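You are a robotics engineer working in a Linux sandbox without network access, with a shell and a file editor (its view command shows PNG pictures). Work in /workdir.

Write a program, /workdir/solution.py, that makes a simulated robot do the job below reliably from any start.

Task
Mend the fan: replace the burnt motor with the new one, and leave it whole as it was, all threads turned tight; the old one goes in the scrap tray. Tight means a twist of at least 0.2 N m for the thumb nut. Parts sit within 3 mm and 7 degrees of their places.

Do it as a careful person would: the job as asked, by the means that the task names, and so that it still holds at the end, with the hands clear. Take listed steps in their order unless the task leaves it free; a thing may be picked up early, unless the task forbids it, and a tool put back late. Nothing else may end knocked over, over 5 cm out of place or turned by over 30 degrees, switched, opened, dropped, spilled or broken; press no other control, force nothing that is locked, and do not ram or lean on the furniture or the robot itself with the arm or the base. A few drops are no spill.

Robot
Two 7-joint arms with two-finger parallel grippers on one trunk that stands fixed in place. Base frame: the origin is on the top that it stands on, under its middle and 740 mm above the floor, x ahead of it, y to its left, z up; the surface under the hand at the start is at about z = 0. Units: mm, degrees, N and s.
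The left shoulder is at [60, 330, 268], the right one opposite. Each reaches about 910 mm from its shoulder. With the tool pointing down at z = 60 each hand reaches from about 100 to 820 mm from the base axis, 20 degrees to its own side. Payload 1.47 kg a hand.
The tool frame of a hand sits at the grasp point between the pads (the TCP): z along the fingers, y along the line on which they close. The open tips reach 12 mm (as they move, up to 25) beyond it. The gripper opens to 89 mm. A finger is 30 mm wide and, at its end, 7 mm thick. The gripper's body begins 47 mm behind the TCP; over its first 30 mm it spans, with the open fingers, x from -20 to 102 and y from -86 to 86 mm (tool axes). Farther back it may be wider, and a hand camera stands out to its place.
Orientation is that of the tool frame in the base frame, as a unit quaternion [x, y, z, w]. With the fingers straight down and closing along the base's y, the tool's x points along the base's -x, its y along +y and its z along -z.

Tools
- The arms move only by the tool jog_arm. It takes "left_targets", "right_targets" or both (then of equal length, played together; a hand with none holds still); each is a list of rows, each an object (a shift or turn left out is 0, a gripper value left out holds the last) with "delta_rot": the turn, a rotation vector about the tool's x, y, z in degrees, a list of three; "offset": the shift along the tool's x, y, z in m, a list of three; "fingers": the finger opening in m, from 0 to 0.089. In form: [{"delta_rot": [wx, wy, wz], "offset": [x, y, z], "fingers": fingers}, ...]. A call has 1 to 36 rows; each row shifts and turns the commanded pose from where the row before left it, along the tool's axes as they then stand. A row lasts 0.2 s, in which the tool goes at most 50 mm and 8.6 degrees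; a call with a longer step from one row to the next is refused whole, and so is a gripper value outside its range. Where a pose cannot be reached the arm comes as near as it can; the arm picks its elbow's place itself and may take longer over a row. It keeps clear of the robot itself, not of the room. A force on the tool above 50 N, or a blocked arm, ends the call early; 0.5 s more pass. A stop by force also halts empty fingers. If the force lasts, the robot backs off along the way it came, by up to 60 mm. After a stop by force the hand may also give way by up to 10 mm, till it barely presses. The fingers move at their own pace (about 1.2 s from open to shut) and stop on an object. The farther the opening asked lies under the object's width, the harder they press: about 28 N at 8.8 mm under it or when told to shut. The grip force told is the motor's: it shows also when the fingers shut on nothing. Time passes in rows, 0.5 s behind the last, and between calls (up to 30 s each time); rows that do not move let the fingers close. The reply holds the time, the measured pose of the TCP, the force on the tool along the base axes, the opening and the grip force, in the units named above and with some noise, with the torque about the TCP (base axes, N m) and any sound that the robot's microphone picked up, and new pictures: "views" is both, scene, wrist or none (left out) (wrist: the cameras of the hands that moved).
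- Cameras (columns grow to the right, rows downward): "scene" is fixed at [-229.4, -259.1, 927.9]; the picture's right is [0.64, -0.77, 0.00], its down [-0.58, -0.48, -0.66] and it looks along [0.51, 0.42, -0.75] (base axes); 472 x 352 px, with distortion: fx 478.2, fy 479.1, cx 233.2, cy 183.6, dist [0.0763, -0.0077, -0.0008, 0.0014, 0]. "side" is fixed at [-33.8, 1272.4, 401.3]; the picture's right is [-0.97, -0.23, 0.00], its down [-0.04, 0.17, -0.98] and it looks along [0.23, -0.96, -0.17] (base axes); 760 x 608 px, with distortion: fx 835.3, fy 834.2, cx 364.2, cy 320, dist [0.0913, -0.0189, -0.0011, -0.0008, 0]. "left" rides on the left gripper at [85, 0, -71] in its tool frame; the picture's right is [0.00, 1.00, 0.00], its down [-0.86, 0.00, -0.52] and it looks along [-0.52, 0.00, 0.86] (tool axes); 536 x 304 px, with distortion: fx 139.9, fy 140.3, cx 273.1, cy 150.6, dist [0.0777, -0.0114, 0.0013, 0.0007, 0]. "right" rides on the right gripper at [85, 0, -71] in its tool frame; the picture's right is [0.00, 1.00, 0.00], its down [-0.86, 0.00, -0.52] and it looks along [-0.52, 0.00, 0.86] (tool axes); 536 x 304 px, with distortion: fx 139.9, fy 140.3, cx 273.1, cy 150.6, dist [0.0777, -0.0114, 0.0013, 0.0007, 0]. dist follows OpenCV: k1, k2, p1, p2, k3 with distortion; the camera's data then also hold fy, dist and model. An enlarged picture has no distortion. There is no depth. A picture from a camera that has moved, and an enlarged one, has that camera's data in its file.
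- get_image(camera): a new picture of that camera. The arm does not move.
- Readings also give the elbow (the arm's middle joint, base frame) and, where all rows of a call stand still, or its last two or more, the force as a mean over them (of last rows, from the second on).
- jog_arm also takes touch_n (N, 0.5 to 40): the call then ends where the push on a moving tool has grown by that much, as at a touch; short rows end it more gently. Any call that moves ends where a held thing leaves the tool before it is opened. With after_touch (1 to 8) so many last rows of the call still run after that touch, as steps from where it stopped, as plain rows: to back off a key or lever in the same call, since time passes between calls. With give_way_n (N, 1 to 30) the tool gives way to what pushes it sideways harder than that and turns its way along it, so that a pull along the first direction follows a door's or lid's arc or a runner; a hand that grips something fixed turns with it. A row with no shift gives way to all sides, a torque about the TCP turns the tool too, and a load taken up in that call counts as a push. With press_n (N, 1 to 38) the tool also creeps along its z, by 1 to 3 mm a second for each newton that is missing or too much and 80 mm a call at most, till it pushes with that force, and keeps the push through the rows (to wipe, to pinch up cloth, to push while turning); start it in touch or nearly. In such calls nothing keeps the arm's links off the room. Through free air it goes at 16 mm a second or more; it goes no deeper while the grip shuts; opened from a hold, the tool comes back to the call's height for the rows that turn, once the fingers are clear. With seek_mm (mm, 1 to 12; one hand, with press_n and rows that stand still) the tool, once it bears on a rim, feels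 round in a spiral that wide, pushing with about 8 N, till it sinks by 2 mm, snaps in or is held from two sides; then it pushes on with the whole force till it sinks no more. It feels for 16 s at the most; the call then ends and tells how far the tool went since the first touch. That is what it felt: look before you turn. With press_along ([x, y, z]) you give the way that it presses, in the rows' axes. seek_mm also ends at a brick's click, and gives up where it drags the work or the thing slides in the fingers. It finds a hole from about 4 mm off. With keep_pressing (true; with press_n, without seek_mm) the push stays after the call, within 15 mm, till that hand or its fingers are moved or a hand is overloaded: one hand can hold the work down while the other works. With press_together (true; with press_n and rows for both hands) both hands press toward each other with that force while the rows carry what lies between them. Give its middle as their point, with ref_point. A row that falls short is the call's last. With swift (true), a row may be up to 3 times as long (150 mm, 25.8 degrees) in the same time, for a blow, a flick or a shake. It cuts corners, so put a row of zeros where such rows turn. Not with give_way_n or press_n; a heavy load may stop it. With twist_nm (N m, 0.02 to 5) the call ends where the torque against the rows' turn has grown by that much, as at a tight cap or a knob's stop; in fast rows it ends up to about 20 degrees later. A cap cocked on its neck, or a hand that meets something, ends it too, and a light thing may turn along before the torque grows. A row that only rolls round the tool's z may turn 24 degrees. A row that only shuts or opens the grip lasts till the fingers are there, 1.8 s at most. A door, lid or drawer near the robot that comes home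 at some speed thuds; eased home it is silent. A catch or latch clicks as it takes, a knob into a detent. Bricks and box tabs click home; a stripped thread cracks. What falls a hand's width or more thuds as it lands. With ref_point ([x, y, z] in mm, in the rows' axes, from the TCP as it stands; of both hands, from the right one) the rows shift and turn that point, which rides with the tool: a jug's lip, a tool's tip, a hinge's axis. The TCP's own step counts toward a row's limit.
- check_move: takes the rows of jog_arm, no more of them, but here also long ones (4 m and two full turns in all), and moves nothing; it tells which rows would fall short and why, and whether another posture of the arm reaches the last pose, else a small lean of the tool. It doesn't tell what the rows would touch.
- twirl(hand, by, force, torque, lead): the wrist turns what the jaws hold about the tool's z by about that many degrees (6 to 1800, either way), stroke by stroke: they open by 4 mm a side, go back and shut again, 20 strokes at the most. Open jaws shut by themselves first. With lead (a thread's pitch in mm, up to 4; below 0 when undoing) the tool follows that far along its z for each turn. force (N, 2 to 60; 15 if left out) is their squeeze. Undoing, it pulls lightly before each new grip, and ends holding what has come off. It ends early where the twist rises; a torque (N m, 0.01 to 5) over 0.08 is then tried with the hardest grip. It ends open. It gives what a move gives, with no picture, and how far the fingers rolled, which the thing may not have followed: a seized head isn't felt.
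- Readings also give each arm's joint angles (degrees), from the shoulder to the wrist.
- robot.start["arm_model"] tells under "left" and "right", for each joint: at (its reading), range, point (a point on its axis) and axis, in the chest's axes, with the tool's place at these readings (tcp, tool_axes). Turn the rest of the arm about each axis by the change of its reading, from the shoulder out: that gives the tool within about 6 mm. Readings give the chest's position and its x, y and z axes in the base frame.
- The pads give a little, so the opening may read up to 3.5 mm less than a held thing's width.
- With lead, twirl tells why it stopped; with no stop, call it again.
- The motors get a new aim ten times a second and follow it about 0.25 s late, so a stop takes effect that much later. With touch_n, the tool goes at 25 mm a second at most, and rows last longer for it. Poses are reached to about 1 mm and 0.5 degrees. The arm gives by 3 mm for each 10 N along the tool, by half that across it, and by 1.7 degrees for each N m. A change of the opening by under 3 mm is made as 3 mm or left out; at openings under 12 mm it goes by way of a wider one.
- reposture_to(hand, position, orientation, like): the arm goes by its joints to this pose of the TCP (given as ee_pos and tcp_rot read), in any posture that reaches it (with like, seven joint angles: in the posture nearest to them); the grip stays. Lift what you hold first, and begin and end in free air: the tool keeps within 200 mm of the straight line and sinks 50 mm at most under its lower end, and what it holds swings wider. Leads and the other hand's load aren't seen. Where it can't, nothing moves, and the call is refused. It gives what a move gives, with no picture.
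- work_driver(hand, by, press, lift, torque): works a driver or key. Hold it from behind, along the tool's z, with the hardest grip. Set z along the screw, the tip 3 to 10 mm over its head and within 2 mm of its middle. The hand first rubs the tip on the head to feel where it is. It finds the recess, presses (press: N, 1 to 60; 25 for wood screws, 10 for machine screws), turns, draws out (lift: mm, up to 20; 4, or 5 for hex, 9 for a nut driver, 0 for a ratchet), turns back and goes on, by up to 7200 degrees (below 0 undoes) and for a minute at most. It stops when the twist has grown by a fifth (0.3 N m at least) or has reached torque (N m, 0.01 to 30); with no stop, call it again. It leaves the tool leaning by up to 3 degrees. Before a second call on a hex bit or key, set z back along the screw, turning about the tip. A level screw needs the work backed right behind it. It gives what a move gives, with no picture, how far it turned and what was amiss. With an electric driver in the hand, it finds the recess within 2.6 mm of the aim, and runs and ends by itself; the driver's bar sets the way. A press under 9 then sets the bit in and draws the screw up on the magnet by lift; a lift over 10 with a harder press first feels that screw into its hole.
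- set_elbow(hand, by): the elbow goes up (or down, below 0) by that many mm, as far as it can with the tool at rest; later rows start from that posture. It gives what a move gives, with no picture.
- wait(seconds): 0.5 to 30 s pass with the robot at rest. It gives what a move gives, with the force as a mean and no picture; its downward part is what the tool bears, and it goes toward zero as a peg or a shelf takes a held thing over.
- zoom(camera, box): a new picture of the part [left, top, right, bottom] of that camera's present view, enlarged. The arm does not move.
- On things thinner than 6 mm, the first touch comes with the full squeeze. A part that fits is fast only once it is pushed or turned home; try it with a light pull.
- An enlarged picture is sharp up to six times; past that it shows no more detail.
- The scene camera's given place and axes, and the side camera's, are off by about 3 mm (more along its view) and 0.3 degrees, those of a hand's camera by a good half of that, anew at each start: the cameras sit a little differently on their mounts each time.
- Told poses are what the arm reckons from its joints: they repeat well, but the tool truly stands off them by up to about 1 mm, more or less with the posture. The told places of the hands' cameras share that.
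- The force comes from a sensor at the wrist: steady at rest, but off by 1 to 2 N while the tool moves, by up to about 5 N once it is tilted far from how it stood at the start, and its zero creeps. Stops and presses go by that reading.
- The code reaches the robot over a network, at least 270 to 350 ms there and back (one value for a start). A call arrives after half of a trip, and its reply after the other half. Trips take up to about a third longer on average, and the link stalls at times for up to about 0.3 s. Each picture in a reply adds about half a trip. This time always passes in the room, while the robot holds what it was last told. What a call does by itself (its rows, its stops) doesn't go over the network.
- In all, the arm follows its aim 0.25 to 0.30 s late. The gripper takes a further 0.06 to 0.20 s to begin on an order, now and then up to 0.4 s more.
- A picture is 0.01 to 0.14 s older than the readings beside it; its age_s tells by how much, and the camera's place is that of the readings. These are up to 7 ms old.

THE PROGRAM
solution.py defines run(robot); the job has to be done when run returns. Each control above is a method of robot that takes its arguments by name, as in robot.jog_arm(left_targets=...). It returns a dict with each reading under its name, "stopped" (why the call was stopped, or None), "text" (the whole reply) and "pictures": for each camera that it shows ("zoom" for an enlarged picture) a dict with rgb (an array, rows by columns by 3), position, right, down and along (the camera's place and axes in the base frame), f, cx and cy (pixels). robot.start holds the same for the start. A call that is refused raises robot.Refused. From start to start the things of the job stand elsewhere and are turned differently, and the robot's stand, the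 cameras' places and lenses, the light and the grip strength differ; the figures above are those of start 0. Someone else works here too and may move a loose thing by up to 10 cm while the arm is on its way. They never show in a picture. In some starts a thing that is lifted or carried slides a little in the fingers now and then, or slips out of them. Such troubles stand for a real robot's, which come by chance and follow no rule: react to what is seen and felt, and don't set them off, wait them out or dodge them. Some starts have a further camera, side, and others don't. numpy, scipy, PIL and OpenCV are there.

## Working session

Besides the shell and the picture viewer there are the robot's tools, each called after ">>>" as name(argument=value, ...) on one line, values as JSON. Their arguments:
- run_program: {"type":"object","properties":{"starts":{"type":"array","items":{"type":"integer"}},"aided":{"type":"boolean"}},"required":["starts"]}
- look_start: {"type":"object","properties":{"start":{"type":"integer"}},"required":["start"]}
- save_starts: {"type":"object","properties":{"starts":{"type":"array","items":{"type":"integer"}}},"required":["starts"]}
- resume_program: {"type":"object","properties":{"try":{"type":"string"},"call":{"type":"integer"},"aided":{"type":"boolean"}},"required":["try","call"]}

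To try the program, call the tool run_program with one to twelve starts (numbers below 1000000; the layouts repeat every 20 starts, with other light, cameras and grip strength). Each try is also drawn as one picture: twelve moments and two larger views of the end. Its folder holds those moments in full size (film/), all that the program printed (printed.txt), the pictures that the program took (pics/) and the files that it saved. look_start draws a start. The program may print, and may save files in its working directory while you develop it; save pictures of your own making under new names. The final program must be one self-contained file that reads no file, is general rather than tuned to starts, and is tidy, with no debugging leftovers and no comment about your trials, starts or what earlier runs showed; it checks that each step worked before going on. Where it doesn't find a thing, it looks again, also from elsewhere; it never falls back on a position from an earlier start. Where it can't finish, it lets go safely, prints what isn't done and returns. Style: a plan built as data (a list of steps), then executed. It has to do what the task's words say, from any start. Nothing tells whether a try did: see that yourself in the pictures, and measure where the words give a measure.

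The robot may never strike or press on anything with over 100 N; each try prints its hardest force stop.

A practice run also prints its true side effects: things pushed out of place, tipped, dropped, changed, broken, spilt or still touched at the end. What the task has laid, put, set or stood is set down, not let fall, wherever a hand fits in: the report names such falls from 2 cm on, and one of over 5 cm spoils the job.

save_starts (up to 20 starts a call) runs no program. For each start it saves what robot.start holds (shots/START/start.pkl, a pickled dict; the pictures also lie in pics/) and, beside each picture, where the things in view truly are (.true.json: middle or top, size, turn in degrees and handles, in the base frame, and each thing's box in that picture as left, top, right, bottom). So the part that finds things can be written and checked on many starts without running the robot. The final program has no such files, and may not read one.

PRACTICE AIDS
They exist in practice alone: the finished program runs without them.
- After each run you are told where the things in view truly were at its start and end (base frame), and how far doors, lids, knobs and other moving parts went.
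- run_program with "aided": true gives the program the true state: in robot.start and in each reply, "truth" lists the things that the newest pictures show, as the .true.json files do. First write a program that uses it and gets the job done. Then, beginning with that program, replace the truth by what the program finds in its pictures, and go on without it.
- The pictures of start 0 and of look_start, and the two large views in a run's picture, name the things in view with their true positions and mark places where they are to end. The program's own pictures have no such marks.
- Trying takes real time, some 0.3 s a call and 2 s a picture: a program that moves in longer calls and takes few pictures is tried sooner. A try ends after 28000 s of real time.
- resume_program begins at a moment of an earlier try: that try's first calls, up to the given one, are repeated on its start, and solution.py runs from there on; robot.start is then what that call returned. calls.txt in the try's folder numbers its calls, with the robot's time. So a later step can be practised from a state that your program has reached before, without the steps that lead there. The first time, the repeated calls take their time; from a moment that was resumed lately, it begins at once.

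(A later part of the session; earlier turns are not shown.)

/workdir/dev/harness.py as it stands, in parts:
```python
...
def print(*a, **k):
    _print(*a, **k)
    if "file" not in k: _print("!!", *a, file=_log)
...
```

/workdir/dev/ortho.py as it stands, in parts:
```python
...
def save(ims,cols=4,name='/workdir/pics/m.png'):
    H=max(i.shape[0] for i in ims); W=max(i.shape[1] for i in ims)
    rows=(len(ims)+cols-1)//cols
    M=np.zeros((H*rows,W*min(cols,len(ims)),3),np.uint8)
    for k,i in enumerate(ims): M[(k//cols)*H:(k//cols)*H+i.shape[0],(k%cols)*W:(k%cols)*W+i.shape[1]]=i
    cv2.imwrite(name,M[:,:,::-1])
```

>>> run_program(starts=[100,101,102,103,104,105,106,107,108,109])

```text
start 100: the program ran to its end; ended at 1497 s after 694 calls; force stops 0; side effects: none; picture: runs/040_start100/film.png
truly, at the start (base frame, mm): new motor middle [321.0, 282.0, 41.0], turned -164.0 degrees; grommet middle [180.0, 110.0, 45.0], turned -90.0 degrees; motor bridge middle [180.0, 110.0, 46.0], turned -90.0 degrees; fan wheel middle [181.0, 109.0, 86.0], turned -90.0 degrees; thumb nut middle [180.0, 164.0, 60.0], turned -90.0 degrees; fan guard middle [180.0, 110.0, 112.0], turned -90.0 degrees; burnt motor middle [194.0, 110.0, 47.0], turned -90.0 degrees; scrap top [240.0, -250.0, 4.0], turned -90.0 degrees; leaflet middle [503.0, 170.0, 133.0], turned -97.0 degrees; fan frame middle [180.0, 110.0, 53.0], turned -90.0 degrees
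truly, at the end (base frame, mm): new motor middle [194.0, 112.0, 47.0], turned -89.0 degrees; grommet middle [180.0, 112.0, 45.0], turned -90.0 degrees; motor bridge middle [180.0, 112.0, 46.0], turned -90.0 degrees; fan wheel middle [181.0, 111.0, 86.0], turned -89.0 degrees; thumb nut middle [179.0, 166.0, 60.0], turned 60.0 degrees; thumb nut middle [180.0, 58.0, 60.0], turned -120.0 degrees; fan guard middle [180.0, 112.0, 112.0], turned -90.0 degrees; burnt motor middle [254.0, -250.0, 45.0], turned -90.0 degrees; scrap top [240.0, -250.0, 4.0], turned -90.0 degrees
The fan is mended.

start 101: the program ran to its end; ended at 1533 s after 735 calls; force stops 0; side effects: none; picture: runs/040_start101/film.png
truly, at the start (base frame, mm): new motor middle [194.0, 308.0, 41.0], turned -5.0 degrees; motor bridge middle [180.0, 160.0, 46.0], turned -90.0 degrees; fan wheel middle [181.0, 159.0, 86.0], turned -90.0 degrees; thumb nut middle [180.0, 214.0, 60.0], turned -90.0 degrees; thumb nut middle [180.0, 106.0, 60.0], turned -90.0 degrees; fan guard middle [180.0, 160.0, 112.0], turned -90.0 degrees; burnt motor middle [194.0, 160.0, 47.0], turned -90.0 degrees; scrap top [240.0, -200.0, 4.0], turned -90.0 degrees; leaflet middle [427.0, 118.0, 133.0], turned -102.0 degrees; fan frame middle [180.0, 160.0, 53.0], turned -90.0 degrees; scrap tray middle [240.0, -200.0, 18.0], turned -90.0 degrees
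truly, at the end (base frame, mm): new motor middle [195.0, 160.0, 47.0], turned -90.0 degrees; motor bridge middle [182.0, 160.0, 46.0], turned -90.0 degrees; fan wheel middle [183.0, 158.0, 86.0], turned -90.0 degrees; thumb nut middle [181.0, 214.0, 60.0], turned 70.0 degrees; thumb nut middle [181.0, 106.0, 60.0], turned 114.0 degrees; fan guard middle [181.0, 160.0, 112.0], turned -90.0 degrees; burnt motor middle [254.0, -200.0, 45.0], turned -90.0 degrees; scrap top [240.0, -200.0, 4.0], turned -90.0 degrees
The fan is mended.

start 102: the program ran to its end; ended at 1564 s after 723 calls; force stops 0; side effects: none; picture: runs/040_start102/film.png
truly, at the start (base frame, mm): new motor middle [26.0, 137.0, 41.0], turned 157.0 degrees; motor bridge middle [180.0, 10.0, 46.0], turned -90.0 degrees; fan wheel middle [181.0, 9.0, 86.0], turned -90.0 degrees; thumb nut middle [180.0, 64.0, 60.0], turned -90.0 degrees; thumb nut middle [180.0, -44.0, 60.0], turned -90.0 degrees; fan guard middle [180.0, 10.0, 112.0], turned -90.0 degrees; burnt motor middle [194.0, 10.0, 47.0], turned -90.0 degrees; scrap top [240.0, -350.0, 4.0], turned -90.0 degrees; leaflet middle [394.0, 52.0, 133.0], turned -92.0 degrees; scrap tray middle [240.0, -350.0, 18.0], turned -90.0 degrees; fan frame middle [180.0, 10.0, 53.0], turned -90.0 degrees
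truly, at the end (base frame, mm): new motor middle [194.0, 11.0, 47.0], turned -90.0 degrees; grommet middle [180.0, 10.0, 45.0], turned -89.0 degrees; motor bridge middle [180.0, 11.0, 46.0], turned -90.0 degrees; fan wheel middle [181.0, 9.0, 86.0], turned -90.0 degrees; thumb nut middle [180.0, 65.0, 60.0], turned 128.0 degrees; thumb nut middle [180.0, -43.0, 60.0], turned -120.0 degrees; fan guard middle [180.0, 11.0, 112.0], turned -90.0 degrees; burnt motor middle [226.0, -340.0, 45.0], turned -45.0 degrees; scrap top [240.0, -350.0, 4.0], turned -90.0 degrees
The fan is mended.

start 103: the program ran to its end; ended at 1437 s after 690 calls; force stops 0; side effects: none; picture: runs/040_start103/film.png
truly, at the start (base frame, mm): new motor middle [230.0, 105.0, 41.0], turned -1.0 degrees; grommet middle [180.0, -40.0, 45.0], turned -90.0 degrees; motor bridge middle [180.0, -40.0, 46.0], turned -90.0 degrees; fan wheel middle [181.0, -41.0, 86.0], turned -90.0 degrees; thumb nut middle [180.0, 14.0, 60.0], turned -90.0 degrees; thumb nut middle [180.0, -94.0, 60.0], turned -90.0 degrees; fan guard middle [180.0, -40.0, 112.0], turned -90.0 degrees; burnt motor middle [193.0, -40.0, 47.0], turned -90.0 degrees; scrap top [240.0, -400.0, 4.0], turned -90.0 degrees; leaflet middle [481.0, -110.0, 133.0], turned -89.0 degrees; scrap tray middle [240.0, -400.0, 18.0], turned -90.0 degrees
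truly, at the end (base frame, mm): new motor middle [194.0, -41.0, 47.0], turned -90.0 degrees; grommet middle [180.0, -41.0, 45.0], turned -90.0 degrees; motor bridge middle [180.0, -40.0, 46.0], turned -90.0 degrees; fan wheel middle [181.0, -42.0, 86.0], turned -91.0 degrees; thumb nut middle [180.0, 13.0, 60.0], turned 71.0 degrees; thumb nut middle [180.0, -95.0, 60.0], turned -57.0 degrees; fan guard middle [180.0, -41.0, 112.0], turned -90.0 degrees; burnt motor middle [252.0, -400.0, 45.0], turned -90.0 degrees; scrap top [240.0, -400.0, 4.0], turned -90.0 degrees
The fan is mended.

start 104: the program ran to its end; ended at 1428 s after 673 calls; force stops 0; side effects: none; picture: runs/040_start104/film.png
truly, at the start (base frame, mm): new motor middle [351.0, 237.0, 41.0], turned 178.0 degrees; grommet middle [180.0, 110.0, 45.0], turned -90.0 degrees; motor bridge middle [180.0, 110.0, 46.0], turned -90.0 degrees; fan wheel middle [181.0, 109.0, 86.0], turned -90.0 degrees; thumb nut middle [180.0, 164.0, 60.0], turned -90.0 degrees; thumb nut middle [180.0, 56.0, 60.0], turned -90.0 degrees; fan guard middle [180.0, 110.0, 112.0], turned -90.0 degrees; burnt motor middle [194.0, 110.0, 47.0], turned -90.0 degrees; scrap top [240.0, -250.0, 4.0], turned -90.0 degrees; leaflet middle [511.0, 83.0, 133.0], turned -89.0 degrees; fan frame middle [180.0, 110.0, 53.0], turned -90.0 degrees; scrap tray middle [240.0, -250.0, 18.0], turned -90.0 degrees
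truly, at the end (base frame, mm): new motor middle [194.0, 107.0, 47.0], turned -90.0 degrees; grommet middle [180.0, 107.0, 45.0], turned -90.0 degrees; motor bridge middle [180.0, 107.0, 46.0], turned -90.0 degrees; fan wheel middle [181.0, 105.0, 86.0], turned -91.0 degrees; thumb nut middle [180.0, 161.0, 60.0], turned 58.0 degrees; thumb nut middle [180.0, 53.0, 60.0], turned 121.0 degrees; fan guard middle [180.0, 107.0, 112.0], turned -90.0 degrees; burnt motor middle [253.0, -251.0, 45.0], turned -90.0 degrees; scrap top [240.0, -250.0, 4.0], turned -90.0 degrees
The fan is mended.

start 105: the program ran to its end; ended at 1974 s after 889 calls; force stops 0; side effects: none; picture: runs/040_start105/film.png
truly, at the start (base frame, mm): new motor middle [189.0, 411.0, 41.0], turned -147.0 degrees; grommet middle [180.0, 160.0, 45.0], turned -90.0 degrees; motor bridge middle [180.0, 160.0, 46.0], turned -90.0 degrees; fan wheel middle [181.0, 159.0, 86.0], turned -90.0 degrees; thumb nut middle [180.0, 214.0, 60.0], turned -90.0 degrees; thumb nut middle [180.0, 106.0, 60.0], turned -90.0 degrees; fan guard middle [180.0, 160.0, 112.0], turned -90.0 degrees; burnt motor middle [194.0, 160.0, 47.0], turned -90.0 degrees; scrap top [240.0, -200.0, 4.0], turned -90.0 degrees; leaflet middle [436.0, 35.0, 133.0], turned -91.0 degrees; fan frame middle [180.0, 160.0, 53.0], turned -90.0 degrees; scrap tray middle [240.0, -200.0, 18.0], turned -90.0 degrees
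truly, at the end (base frame, mm): new motor middle [197.0, 157.0, 47.0], turned -89.0 degrees; grommet middle [184.0, 157.0, 45.0], turned 153.0 degrees; motor bridge middle [183.0, 157.0, 46.0], turned -89.0 degrees; fan wheel middle [184.0, 156.0, 86.0], turned -90.0 degrees; thumb nut middle [183.0, 211.0, 60.0], turned 68.0 degrees; thumb nut middle [185.0, 103.0, 60.0], turned 117.0 degrees; fan guard middle [184.0, 157.0, 112.0], turned -89.0 degrees; burnt motor middle [229.0, -191.0, 45.0], turned -45.0 degrees; scrap top [240.0, -200.0, 4.0], turned -90.0 degrees
Beginning a step again: the grommet does not go into its place
Beginning a step again: the fingers missed the bridge
The fan is mended.

start 106: the program ran to its end; ended at 1596 s after 754 calls; force stops 0; side effects: none; picture: runs/040_start106/film.png
truly, at the start (base frame, mm): new motor middle [176.0, 150.0, 41.0], turned -78.0 degrees; motor bridge middle [180.0, -40.0, 46.0], turned -90.0 degrees; fan wheel middle [181.0, -41.0, 86.0], turned -90.0 degrees; thumb nut middle [180.0, 14.0, 60.0], turned -90.0 degrees; thumb nut middle [180.0, -94.0, 60.0], turned -90.0 degrees; fan guard middle [180.0, -40.0, 112.0], turned -90.0 degrees; burnt motor middle [193.0, -40.0, 47.0], turned -90.0 degrees; scrap top [240.0, -400.0, 4.0], turned -90.0 degrees; leaflet middle [510.0, -62.0, 133.0], turned -86.0 degrees; fan frame middle [180.0, -40.0, 53.0], turned -90.0 degrees; scrap tray middle [240.0, -400.0, 18.0], turned -90.0 degrees
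truly, at the end (base frame, mm): new motor middle [194.0, -34.0, 47.0], turned -90.0 degrees; grommet middle [180.0, -35.0, 45.0], turned -87.0 degrees; motor bridge middle [180.0, -36.0, 46.0], turned -90.0 degrees; fan wheel middle [182.0, -34.0, 86.0], turned -21.0 degrees; thumb nut middle [180.0, 19.0, 60.0], turned 72.0 degrees; thumb nut middle [180.0, -89.0, 60.0], turned 120.0 degrees; fan guard middle [180.0, -35.0, 112.0], turned -99.0 degrees; burnt motor middle [252.0, -400.0, 45.0], turned -90.0 degrees; scrap top [240.0, -400.0, 4.0], turned -90.0 degrees
Beginning a step again: the wheel is not seen in its place
The fan is mended.

start 107: the program ran to its end; ended at 1522 s after 706 calls; force stops 0; side effects: none; picture: runs/040_start107/film.png
truly, at the start (base frame, mm): new motor middle [270.0, 242.0, 41.0], turned 0.0 degrees; grommet middle [180.0, 60.0, 45.0], turned -90.0 degrees; motor bridge middle [180.0, 60.0, 46.0], turned -90.0 degrees; fan wheel middle [181.0, 59.0, 86.0], turned -90.0 degrees; thumb nut middle [180.0, 114.0, 60.0], turned -90.0 degrees; thumb nut middle [180.0, 6.0, 60.0], turned -90.0 degrees; fan guard middle [180.0, 60.0, 112.0], turned -90.0 degrees; burnt motor middle [194.0, 60.0, 47.0], turned -90.0 degrees; scrap top [240.0, -300.0, 4.0], turned -90.0 degrees; leaflet middle [474.0, 20.0, 133.0], turned -80.0 degrees; fan frame middle [180.0, 60.0, 53.0], turned -90.0 degrees
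truly, at the end (base frame, mm): new motor middle [193.0, 59.0, 47.0], turned -90.0 degrees; grommet middle [179.0, 59.0, 45.0], turned -91.0 degrees; motor bridge middle [179.0, 59.0, 46.0], turned -90.0 degrees; fan wheel middle [180.0, 59.0, 86.0], turned -90.0 degrees; thumb nut middle [179.0, 113.0, 60.0], turned 74.0 degrees; thumb nut middle [179.0, 5.0, 60.0], turned -67.0 degrees; fan guard middle [179.0, 59.0, 112.0], turned -180.0 degrees; burnt motor middle [253.0, -300.0, 45.0], turned -90.0 degrees; scrap top [240.0, -300.0, 4.0], turned -90.0 degrees
Beginning a step again: the guard slipped out of the fingers
Beginning a step again: the fingers missed the first nut
The fan is mended.

start 108: the program ran to its end; ended at 1519 s after 723 calls; force stops 0; side effects: none; picture: runs/040_start108/film.png
truly, at the start (base frame, mm): new motor middle [228.0, 210.0, 41.0], turned -152.0 degrees; grommet middle [180.0, 10.0, 45.0], turned -90.0 degrees; motor bridge middle [180.0, 10.0, 46.0], turned -90.0 degrees; fan wheel middle [181.0, 9.0, 86.0], turned -90.0 degrees; thumb nut middle [180.0, 64.0, 60.0], turned -90.0 degrees; thumb nut middle [180.0, -44.0, 60.0], turned -90.0 degrees; fan guard middle [180.0, 10.0, 112.0], turned -90.0 degrees; burnt motor middle [194.0, 10.0, 47.0], turned -90.0 degrees; scrap top [240.0, -350.0, 4.0], turned -90.0 degrees; leaflet middle [462.0, 13.0, 133.0], turned -72.0 degrees; scrap tray middle [240.0, -350.0, 18.0], turned -90.0 degrees; fan frame middle [180.0, 10.0, 53.0], turned -90.0 degrees
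truly, at the end (base frame, mm): new motor middle [194.0, 11.0, 47.0], turned -90.0 degrees; grommet middle [180.0, 12.0, 45.0], turned -90.0 degrees; motor bridge middle [181.0, 12.0, 46.0], turned -90.0 degrees; fan wheel middle [181.0, 11.0, 86.0], turned -90.0 degrees; thumb nut middle [181.0, 66.0, 60.0], turned 31.0 degrees; thumb nut middle [180.0, -42.0, 60.0], turned 59.0 degrees; fan guard middle [180.0, 12.0, 112.0], turned -90.0 degrees; burnt motor middle [228.0, -341.0, 45.0], turned -45.0 degrees; scrap top [240.0, -350.0, 4.0], turned -90.0 degrees
Beginning a step again: the fingers missed the second nut
The fan is mended.

start 109: the program ran to its end; ended at 1417 s after 699 calls; force stops 0; side effects: none; picture: runs/040_start109/film.png
truly, at the start (base frame, mm): new motor middle [323.0, 91.0, 41.0], turned -40.0 degrees; grommet middle [180.0, 60.0, 45.0], turned -90.0 degrees; motor bridge middle [180.0, 60.0, 46.0], turned -90.0 degrees; fan wheel middle [181.0, 59.0, 86.0], turned -90.0 degrees; thumb nut middle [180.0, 114.0, 60.0], turned -90.0 degrees; fan guard middle [180.0, 60.0, 112.0], turned -90.0 degrees; burnt motor middle [194.0, 60.0, 47.0], turned -90.0 degrees; scrap top [240.0, -300.0, 4.0], turned -90.0 degrees; leaflet middle [518.0, 110.0, 133.0], turned -89.0 degrees; scrap tray middle [240.0, -300.0, 18.0], turned -90.0 degrees; fan frame middle [180.0, 60.0, 53.0], turned -90.0 degrees
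truly, at the end (base frame, mm): new motor middle [192.0, 64.0, 47.0], turned -90.0 degrees; grommet middle [178.0, 64.0, 45.0], turned -90.0 degrees; motor bridge middle [178.0, 64.0, 46.0], turned -90.0 degrees; fan wheel middle [179.0, 64.0, 86.0], turned -87.0 degrees; thumb nut middle [179.0, 118.0, 60.0], turned 75.0 degrees; thumb nut middle [178.0, 10.0, 60.0], turned -180.0 degrees; fan guard middle [179.0, 64.0, 112.0], turned -90.0 degrees; burnt motor middle [253.0, -300.0, 45.0], turned -90.0 degrees; scrap top [240.0, -300.0, 4.0], turned -90.0 degrees
The fan is mended.
```

```bash
cd /workdir; ls runs/040_start106 runs/040_start106/film | head -40; cat runs/040_start106/printed.txt | tail -5; ls runs/040_start106/pics | tail -22; tail -60 runs/040_start106/calls.txt | cut -c1-220
```

```text
runs/040_start106:
calls.txt
film
film.png
pics
printed.txt
solution.py

runs/040_start106/film:
00_0s.png
01_51s.png
02_101s.png
03_146s.png
04_229s.png
05_367s.png
06_563s.png
07_732s.png
08_901s.png
09_1062s.png
10_1313s.png
11_1596s.png
Beginning a step again: the wheel is not seen in its place
The fan is mended.
747_zoom.json
747_zoom.png
755_zoom.json
755_zoom.png
756_zoom.json
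756_zoom.png
768_zoom.json
768_zoom.png
769_zoom.json
769_zoom.png
777_zoom.json
777_zoom.png
780_zoom.json
780_zoom.png
789_zoom.json
789_zoom.png
790_zoom.json
790_zoom.png
816_zoom.json
816_zoom.png
817_zoom.json
817_zoom.png
695 1507.9 s jog_arm
696 1508.9 s jog_arm
697 1510.0 s jog_arm
698 1511.1 s jog_arm
699 1512.2 s jog_arm
700 1513.3 s jog_arm
701 1515.0 s jog_arm
702 1517.3 s jog_arm
703 1519.0 s jog_arm
704 1519.3 s zoom
705 1519.9 s zoom
706 1523.6 s reposture_to
707 1525.4 s reposture_to
708 1527.3 s reposture_to
709 1530.4 s reposture_to
710 1532.5 s reposture_to
711 1533.8 s jog_arm
712 1534.2 s check_move
713 1534.5 s zoom
714 1536.4 s jog_arm
715 1536.7 s zoom
716 1538.5 s jog_arm
717 1541.2 s jog_arm
718 1542.2 s jog_arm
719 1544.1 s jog_arm
720 1547.4 s jog_arm
721 1549.7 s jog_arm
722 1552.8 s reposture_to
723 1555.7 s reposture_to
724 1556.0 s zoom
725 1556.7 s zoom
726 1557.5 s check_move
727 1558.8 s jog_arm
728 1562.2 s jog_arm
729 1563.3 s jog_arm
730 1564.4 s jog_arm
731 1565.5 s jog_arm
732 1566.6 s jog_arm
733 1567.7 s jog_arm
734 1568.9 s jog_arm
735 1570.0 s jog_arm
736 1571.3 s jog_arm
737 1572.6 s jog_arm
738 1573.7 s jog_arm
739 1574.8 s jog_arm
740 1575.8 s jog_arm
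741 1576.9 s jog_arm
742 1578.3 s jog_arm
743 1579.4 s jog_arm
744 1580.5 s jog_arm
745 1581.6 s jog_arm
746 1582.7 s jog_arm
747 1583.8 s jog_arm
748 1585.2 s jog_arm
749 1586.9 s jog_arm
750 1588.4 s jog_arm
751 1588.8 s zoom
752 1589.4 s zoom
753 1592.7 s reposture_to
754 1595.4 s reposture_to
```

View /workdir/runs/040_start106/film.png

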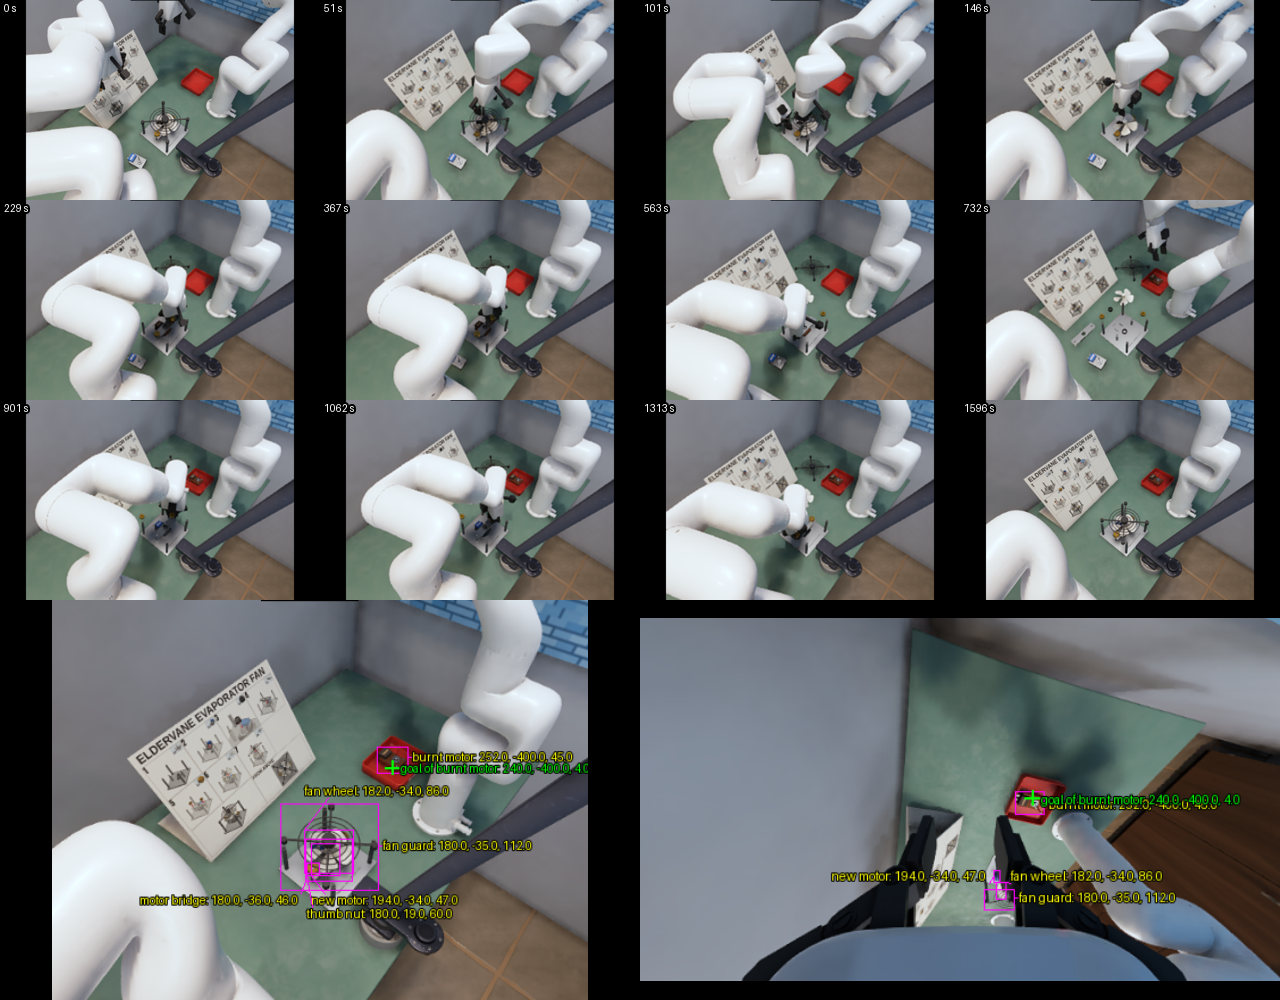

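```bash
cd /workdir/runs/040_start106/pics; python -c "
from PIL import Image
names=['777','780','789','790','816','817']
ims=[Image.open(n+'_zoom.png').convert('RGB') for n in names]
print([i.size for i in ims])
W=Image.new('RGB',(1650,900))
for k,i in enumerate(ims):
    i.thumbnail((550,450)); W.paste(i,((k%3)*550,(k//3)*450))
W.save('/tmp/o.png')"
```

```text
[(536, 306), (536, 306), (536, 306), (536, 306), (536, 306), (536, 306)]
```

View /tmp/o.png

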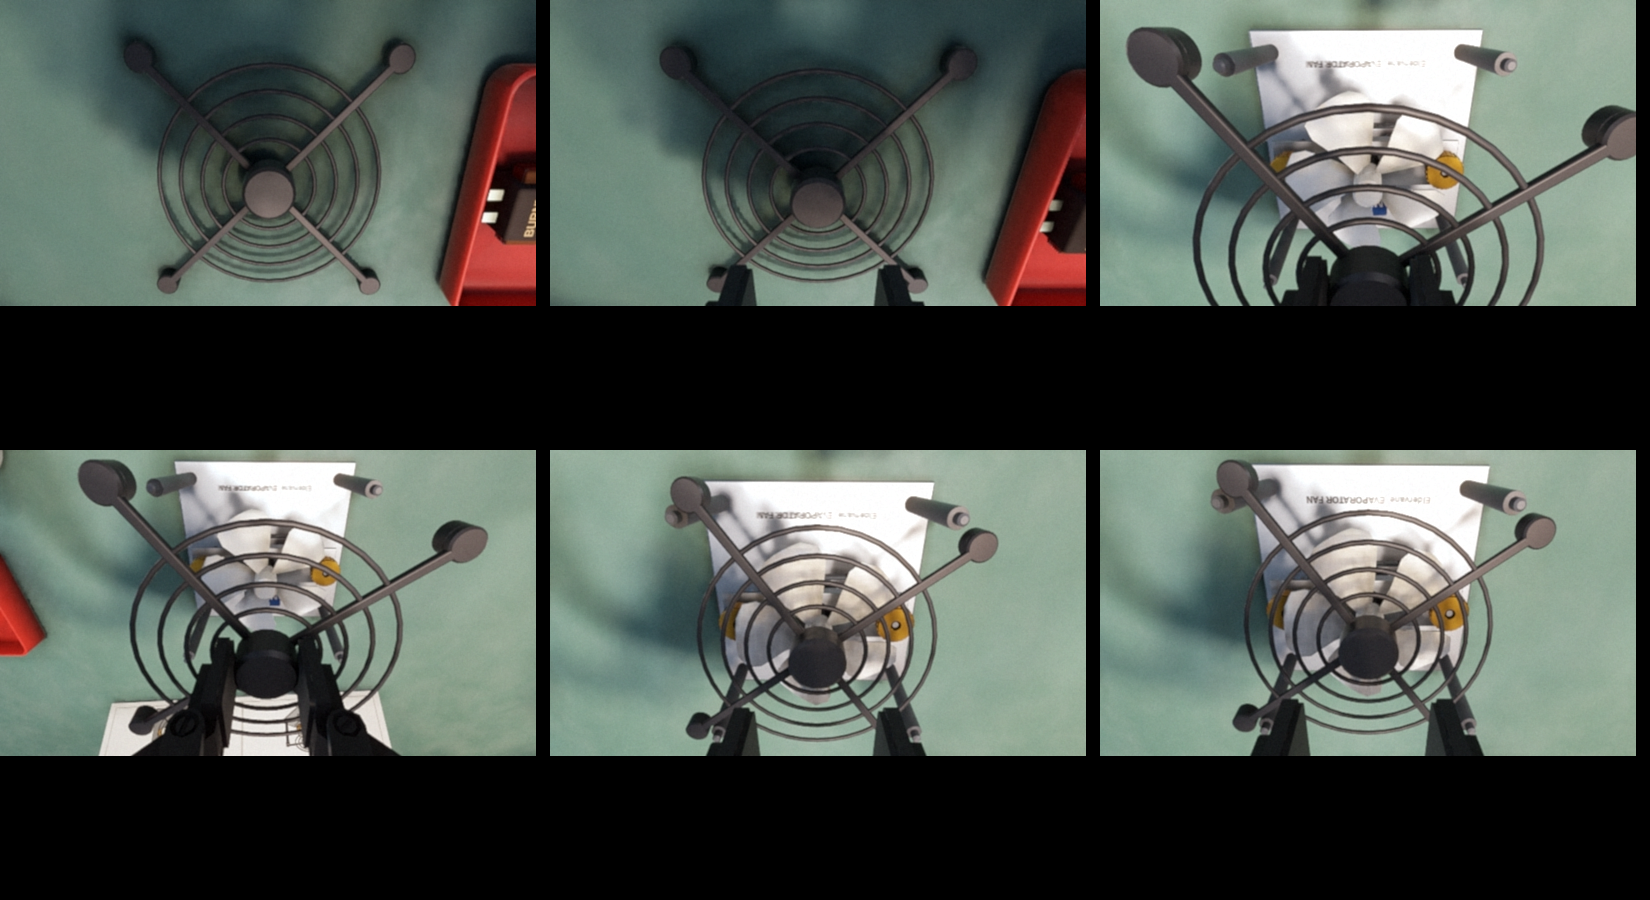

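```bash
cd /workdir; grep -n "^def \|^class \|    def " src/c_vision.py; sed -n '/^def fit/,/^def likeness/p' src/c_vision.py; sed -n '/def look/,$p' src/d_arm.py; cat runs/040_start106/pics/790_zoom.json | tr -d ' \n' | cut -c1-700; echo; sed -n 1,30p dev/hb2.py
```

```text
5:class View:
9:    def __init__(self, picture, mount=np.zeros(6), fingers=(), cast=0.0):
22:    def remount(self, mount):
26:    def project(self, points):
38:    def shows(self, pixels):
42:    def sample(image, pixels, outside=0.0):
45:    def cast(self):
53:    def colour(self, name):
64:    def edges(self, shape, pose, others=()):
77:    def profiles(self, pixels, normals, reach):
88:    def nearest_edges(self, pixels, normals, reach=4):
97:    def strays(self, known, blinds):
113:    def hits(self, shape, pose, others, changes):
124:def moved(pose, change, pivot):
130:def leverage(points, gains, pivot):
135:def matches(views, shape, pose, others, reach=4):
144:def fit(views, shape, guess, play, others=(), axes=np.eye(3)):
168:def agreement(views, shape, pose, others):
174:def sights(shape):
185:def misfits(view, strays, shape, middles, turns, enough):
198:def sweep(views, strays, shape, point, reach):
204:    def rate(middles, turns, step):
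228:def distinct(items, key, apart):
237:def likeness(view, shape, pose):
246:def calibrate(views, shape, pose):
270:class Chart:
273:    def __init__(self, views, low, high, cell):
278:    def layer(self, name, z):
289:    def lookup(self, layer, points):
293:    def search(self, shape, z=0.0, count=3):
315:    def patches(self, name, count=12):
def fit(views, shape, guess, play, others=(), axes=np.eye(3)):
    """Lay a shape on the edges in some views.  Play is how far it may shift along and turn about the
    given axes from the guess.  Returns its pose and the share of its visible edges that agree."""
    pose, pivot = guess, guess(shape.middle)
    scale = np.kron(np.eye(2), axes) * play
    trials = np.random.default_rng(0).uniform(-1, 1, (2500, 6))
    trials[0] = state = np.zeros(6)
    for spread in (1, 0.5, 0.2):
        hits = np.hstack([view.hits(shape, pose, others, spread * trials @ scale.T) for view in views])
        if hits.shape[1] < 12:
            return guess, 0.0
        scores = hits.mean(1) * (1 - 0.04 * ((state + spread * trials) ** 2)[:, np.nonzero(play)[0]].mean(1))
        state = state + spread * trials[scores.argmax()]
        pose = moved(guess, scale @ state, pivot)
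    for reach in (6, 5, 4, 4, 3, 3):
        rows, offsets, weights = matches(views, shape, pose, others, reach)
        rows = rows @ scale
        weighted = rows.T * weights * 60 / max(len(rows), 60)
        state = state + np.linalg.solve(weighted @ rows + np.eye(6), weighted @ offsets - state)
        pose = moved(guess, scale @ state, pivot)
    agreed = agreement(views, shape, pose, others)
    return pose, agreed.sum() / max(len(agreed), 20)


def agreement(views, shape, pose, others):
    """For each visible edge point of a shape, how surely the picture has an edge there, from 0 to 1."""
    return ramp(matches(views, shape, pose, others)[2], 0.02, 0.1)


@lru_cache(maxsize=None)
def sights(shape):
    """Many sides from which a shape can be seen, and for each, 64 visible edge points and their tangents."""
    sides, found = unit(np.random.default_rng(0).normal(size=(200, 3))), []
    for eye in shape.middle + 250 * sides:
        points = shape.outline(eye)
        seen = np.flatnonzero(~shape.hides(points, eye))
        seen = seen[np.linspace(0, len(seen) - 1, 64).astype(int)]
        found.append(np.vstack([points[seen] - shape.middle, shape.tangents[seen]]).T)
    return sides, np.float32(found)


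def misfits(view, strays, shape, middles, turns, enough):
    """For many poses of a shape, how far its edges lie from a view's stray edges, from 0 to 1 at enough mm."""
    sides, edges = sights(shape)
    t, R = np.float32(view.camera.inverse(middles)), np.float32(view.camera.R.T @ turns)
    edges = (R @ edges[(np.einsum("nij,ni->nj", R, t) @ sides.T).argmin(1)]).transpose(1, 0, 2)
    (x, y, z), (dx, dy, dz) = edges[..., :64] + t.T[..., None], edges[..., 64:]
    direction = np.rint(np.arctan2(z * dx - x * dz, y * dz - z * dy) * 8 / np.pi).astype(int) % 8
    z = np.maximum(z, 1)
    column, row = (np.clip(side / z * focal + centre + 0.5, 0, size - 1).astype(int)
                   for side, focal, centre, size in zip((x, y), view.focal, view.centre, strays.shape[:0:-1]))
    return np.minimum(strays[direction, row, column] * np.maximum(z, 100) / view.focal[0] / enough, 1).mean(1)


def sweep(views, strays, shape, point, reach):
    """Poses, turned any way and within reach of a point, that lay a shape on the stray edges of some views;
    the likeliest first.  Many are drawn by lot, and the best of them are improved by ever smaller changes."""
    rng = np.random.default_rng(0)
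    hull = rng.choice(shape.points, 60) - shape.middle

    def rate(middles, turns, step):
        sunk = np.maximum(0, -(turns[:, 2] @ hull.T).min(1) - middles[:, 2] - 2)
        far = np.maximum(0, np.abs(middles - point)[:, :2].max(1) - reach)
        return (sunk + far) / 20 + sum(misfits(*seen, shape, middles, turns, 3 + 1.3 * step)
                                       for seen in zip(views, strays))

    steps = np.geomspace(3 + shape.size / 10, 1, 24)
    turns = Rotation.from_quat(rng.normal(size=(400000, 4))).as_matrix()
    middles = point + rng.uniform(-reach, reach, (len(turns), 3))
    middles[:, 2] = np.maximum(0, rng.uniform(-150, 100, len(turns))) - (turns[:, 2] @ hull.T).min(1)
    costs = np.hstack([rate(*some, steps[0]) for some in zip(np.split(middles, 200), np.split(turns, 200))])
    for count, step in zip(np.geomspace(6000, 100, 24).astype(int), steps):
        order = np.argsort(costs)
        cells = np.hstack([middles / 8, 4 * turns[:, :, 2]])[order].round()
        best = order[np.sort(np.unique(cells, axis=0, return_index=True)[1])[:count]]      # one of each kind
        changes = rng.normal(size=(12, len(best), 6)) * step * np.linspace(0, 1, 12)[:, None, None] ** 0.5
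        middles = middles[best] + changes[..., :3]
        turns = [Rotation.from_rotvec(some[:, 3:] * 1.5 / shape.size).as_matrix() for some in changes] @ turns[best]
        costs = np.array([rate(*some, step) for some in zip(middles, turns)])
        best = costs.argmin(0), np.arange(len(best))
        middles, turns, costs = middles[best], turns[best], costs[best]
    return [Pose(middles[k], turns[k]) * Pose(-shape.middle) for k in np.argsort(costs)]


def distinct(items, key, apart):
    """Those items whose key is not near that of an earlier one."""
    seen = []
    for item in items:
        if all(np.linalg.norm(key(item) - other) > apart for other in seen):
            seen.append(key(item))
            yield item


def likeness(view, shape, pose):
    def look(self, points=None, margin=0.0):
        """A picture from this hand, enlarged to the points and margin mm round them."""
        if points is None:
            picture = self.link.call("get_image", camera=self.side)["pictures"][self.side]
        else:
            points = np.vstack([points + [x, y, 0] for x, y in product((-margin, margin), repeat=2)])
            pixels = self.lens.project((self.lens_tool * self.pose.inverse)(points))
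            full = np.array(self.lens.rgb.shape[1::-1])
            low, high = np.clip(pixels.min(0), 0, full), np.clip(pixels.max(0), 0, full)
            size = np.clip(high - low, full / 6, full)
            low = np.clip((low + high - size) / 2, 0, full - size)
            box = [int(edge) for edge in (*low, *(low + size))]
            picture = self.link.call("zoom", camera=self.side, box=box)["pictures"]["zoom"]
        return View(picture, self.mount, [(gripper(round(self.opening)), self.pose)], self.cast)
{"position":[94.4,-34.9,275.4],"right":[-0.0087,1.0,0.0043],"down":[0.8545,0.0051,0.5194],"along":[0.5193,0.0082,-0.8546],"f":253.5,"cx":267.7,"cy":162.8,"age_s":0.032}

import sys
__name__='x'
exec(open('/workdir/dev/hb.py').read())
half=int(sys.argv[1]); sel=sys.argv[2:]; n=0
for run,k,r,t,d in cases():
    if sel and not any(s in f'{run}:{k}:' for s in sel): continue
    if k>12 and not sel or d>100 and k%2: continue
    n+=1
    if half<2 and n%2!=half: continue
    job,part,vs=load(run,r); f=job.finder
    t0=time.process_time()
    pose,s=f.match(vs,part,r['point'],35+part.shape.size/2)
    if pose is None: print(run,k,r["part"],"d",round(d),"none", "MISS" if d<35 else ""); continue
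    mid=pose(part.shape.middle)
    e=np.linalg.norm(mid-t['centre']) if t else -1
    flag='' if t is None else ('BAD' if s>0.5 and (e>7.5 or abs(pose.lean-t['tilt'])>9) else 'MISS' if s<0.65 and d<35+part.shape.size/2 else '')
    print(run,k,r['part'],'d',round(d),'s',round(s,2),'err',round(e),'lean',round(pose.lean),t and t['tilt'],'cpu',round(time.process_time()-t0),flag,flush=True)
```

```bash
cd /workdir/runs/040_start106/pics; ls *.png | sort -n | tail -26 | tr '\n' ' '; python -c "
from PIL import Image, ImageDraw
import glob
names=sorted(glob.glob('*_zoom.png'))[-23:-8]
W=Image.new('RGB',(1600,915))
for k,n in enumerate(names):
    i=Image.open(n).convert('RGB'); i.thumbnail((400,228)); ImageDraw.Draw(i).text((3,3),n,fill='red'); W.paste(i,((k%4)*400,(k//4)*228))
W.save('/tmp/o.png')"
```

```text
685_zoom.png 693_zoom.png 694_zoom.png 706_zoom.png 707_zoom.png 710_zoom.png 712_zoom.png 714_zoom.png 716_zoom.png 726_left.png 735_zoom.png 737_zoom.png 740_zoom.png 742_zoom.png 745_zoom.png 747_zoom.png 755_zoom.png 756_zoom.png 768_zoom.png 769_zoom.png 777_zoom.png 780_zoom.png 789_zoom.png 790_zoom.png 816_zoom.png 817_zoom.png 
```

View /tmp/o.png

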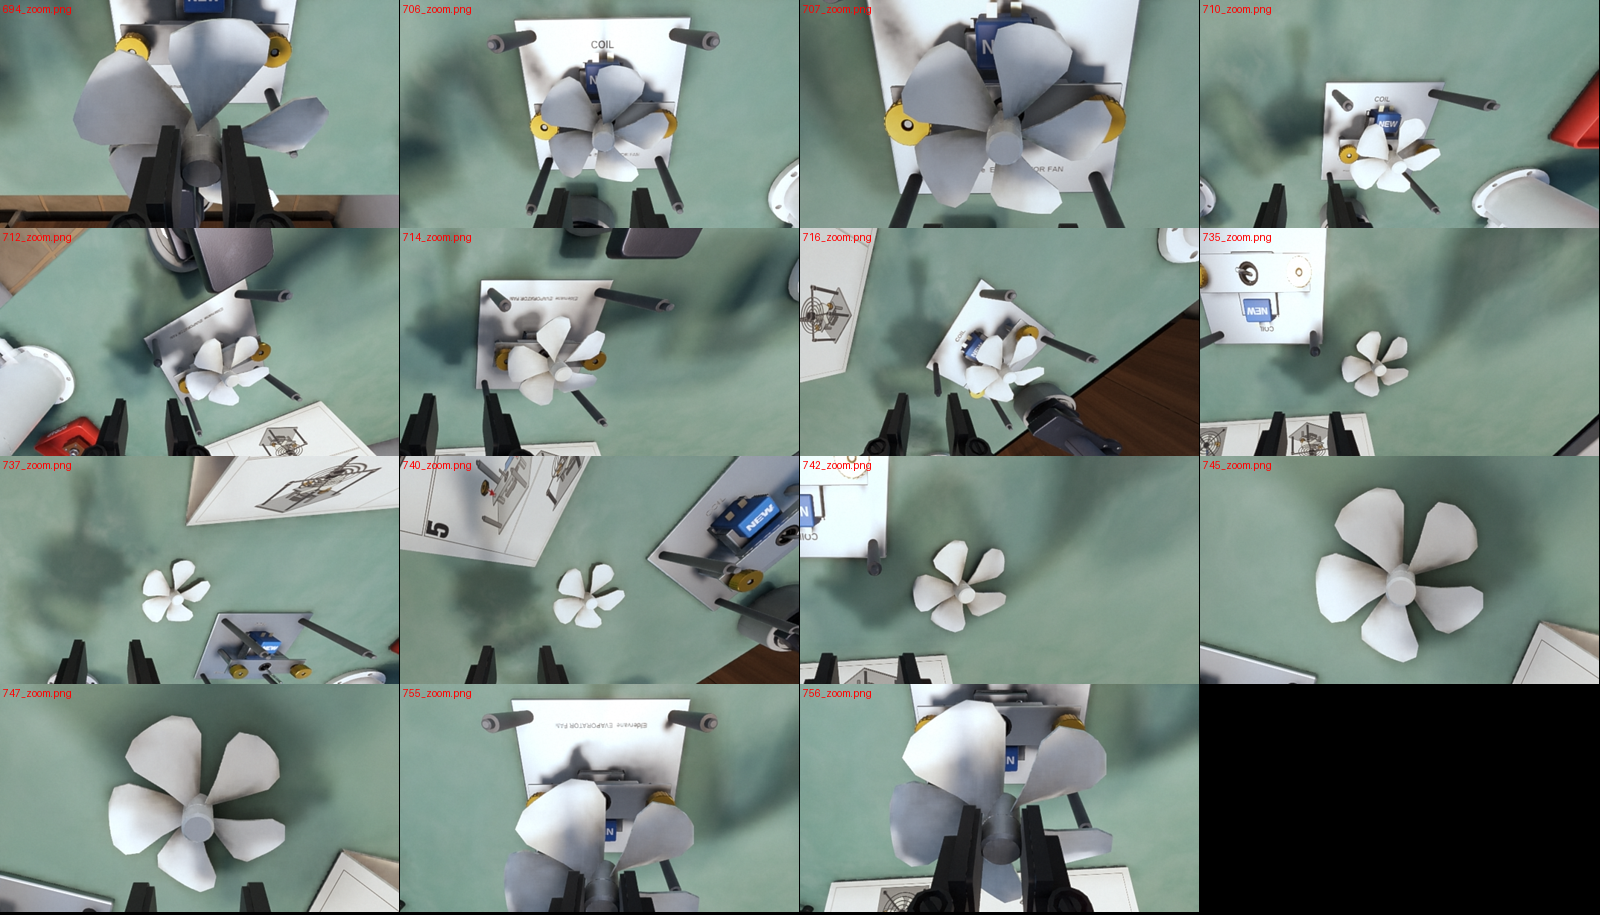

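```bash
cd /workdir; sed -n 5,25p src/c_vision.py; sed -n 45,61p src/d_arm.py; sed -n 156,169p src/d_arm.py; grep -n "period" src/a_geometry.py src/b_shapes.py; sed -n 1,25p dev/hb.py; ls runs/040_start106/pics | head -8; cat runs/040_start106/pics/726_left.json | tr -d ' \n'
```

```text
class View:
    """A picture with its camera.  Mount corrects the camera's told place (mm) and turn (degrees),
    and cast is what the camera and the light add to the logarithms of red, green and blue."""

    def __init__(self, picture, mount=np.zeros(6), fingers=(), cast=0.0):
        self.told = Pose(picture["position"], np.array([picture[k] for k in ("right", "down", "along")], float).T)
        self.focal = np.array([picture["f"], picture.get("fy") or picture["f"]])
        self.centre = np.array([picture["cx"], picture["cy"]])
        self.distortion = picture.get("dist")
        self.rgb = np.asarray(picture["rgb"], np.float32)
        self.logs = np.log(cv2.GaussianBlur(self.rgb, (0, 0), 0.8) + 8) - np.float32(cast)
        self.fingers = list(fingers)
        self.remount(mount)
        smooth = cv2.GaussianBlur(np.sqrt(self.rgb + 6), (0, 0), 0.9)
        self.slopes = [cv2.Sobel(smooth, -1, 1, 0) / 8, cv2.Sobel(smooth, -1, 0, 1) / 8]
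        self.grain = max(0.04, float(np.median(np.linalg.norm(self.slopes[0], axis=2))))

    def remount(self, mount):
        self.camera = self.told * Pose(mount[:3], spin(*mount[3:]))
        self.eye = self.camera.t

    def __init__(self, link, side):
        start = link.robot.start
        self.link, self.side, self.outward = link, side, 1 if side == "left" else -1
        model, chest = start["arm_model"][side], Pose(start["chest position"], np.array(start["chest axes"]).T)
        self.zero, self.limits = np.array(model["at"]), np.array(model["range"])
        self.pivots, self.axes = chest(model["point"]), unit(np.array(model["axis"]) @ chest.R.T)
        self.tool = chest * Pose(model["tcp"], np.array(model["tool_axes"]).T)
        self.shoulder = self.pivots[0]
        self.lens = View(start["pictures"][side], fingers=[(gripper(round(self.opening)), self.pose)])
        self.lens_tool = self.pose
        self.mount, self.cast = np.zeros(6), self.lens.cast()
        self.aim = self.pose
        self.load = self.grip = None        # the thing held, and how
        self.station = None                 # the joints and the pose in which it waits, while it does
        self.way_back = []                  # while it holds the fan down: the poses by which it came
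        self.bumps = np.empty((0, 7))       # postures in which it has met something unforeseen

    def command(self, control, **arguments):
        """A call that moves this arm; checks afterwards that the load is still there."""
        self.station = None
        reply = self.link.call(control, **arguments)
        if reply["stopped"]:
            self.aim = self.pose
        if self.load and not self.holds:
            self.link.call("jog_arm", **{f"{self.side}_targets": [{}] * 4})     # the fingers may yet get a hold
        if self.load and not self.holds:
            thing, self.load, self.aim = self.load, None, self.pose
            thing.place, thing.pose = "lost", self.pose * self.grip.pose
            raise Slipped(f"the {thing.name} slipped out of the fingers")
        return reply

src/a_geometry.py:21:def wrap(angle, period=360.0):
src/a_geometry.py:22:    return (angle + period / 2) % period - period / 2
src/a_geometry.py:134:    turn by period about its z axis.
src/a_geometry.py:137:    def __init__(self, cylinders=(), boxes=(), lines=(), rods=(), colours=None, period=360, spacing=3.0):
src/a_geometry.py:141:        self.period = period
src/b_shapes.py:20:    period=90, spacing=4)
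src/b_shapes.py:27:    period=90, spacing=4)
src/b_shapes.py:32:    period=72, spacing=2.5)
src/b_shapes.py:36:    period=1, spacing=1.5)
src/b_shapes.py:41:    period=180, spacing=2.5)
src/b_shapes.py:45:    period=1, spacing=1.5)
src/b_shapes.py:56:    period=180, spacing=6)
src/b_shapes.py:63:    period=180, spacing=25)     # it faces the robot, so only half of all turns need be tried
# hunt benchmark: python dev/hb.py [filter...]
exec(open('/workdir/dev/base.py').read())
cv2.setNumThreads(1)
TN={"bridge": "motor bridge", "first nut": "thumb nut", "second nut": "thumb nut", "wheel": "fan wheel", "guard": "fan guard"}
def cases(pattern='03[4-9]_*'):
    for f in sorted(glob.glob(f'/workdir/runs/{pattern}/rounds.pkl')):
        run=f.split('/')[-2]; P=None; seen=[]
        for k,r in enumerate(pickle.load(open(f,'rb'))):
            if r['margin']>=170 or len(r['views'])<2: continue
            ts=[t for T in r['truth'] for t in T.get(TN.get(r['part'],r['part']),[])]
            t=min(ts,key=lambda t:np.linalg.norm(t['centre'][:2]-r['point'][:2]),default=None)
            d=np.linalg.norm(t['centre'][:2]-r['point'][:2]) if t else 999
            key=(r['part'],*np.round(r['point']/15))
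            if key in seen: continue
            seen.append(key)
            yield run,k,r,t,d
_P={}
def load(run,r):
    if run not in _P: _P[run]=pics_of(run)
    job=bare_job(int(run.split('start')[1])); restore(job,r['state'])
    vs=[]
    for x in r['views']:
        f=_P[run][x['n']]; p=pic(f)
        side=min(('left','right'),key=lambda s:abs(json.load(open(f'/workdir/runs/{run}/pics/000_{s}.json'))['f']*0))
        v=View(p,fingers=[(gripper(x['opening']),Pose(*x['tool']))],cast=View(pic(f'/workdir/runs/{run}/pics/000_{side}.png')).cast()); v.camera=Pose(*x['camera']); v.eye=v.camera.t; vs.append(v)
000_left.json
000_left.png
000_right.json
000_right.png
000_scene.json
000_scene.png
000_side.json
000_side.png
{"position":[214.3,140.3,274.6],"right":[0.0008,1.0,-0.0005],"down":[0.8557,-0.0005,0.5174],"along":[0.5174,-0.0007,-0.8557],"f":139.9,"cx":273.1,"cy":150.6,"fy":140.3,"dist":[0.0777,-0.0114,0.0013,0.0007,0],"model":"radial","age_s":0.044}
```

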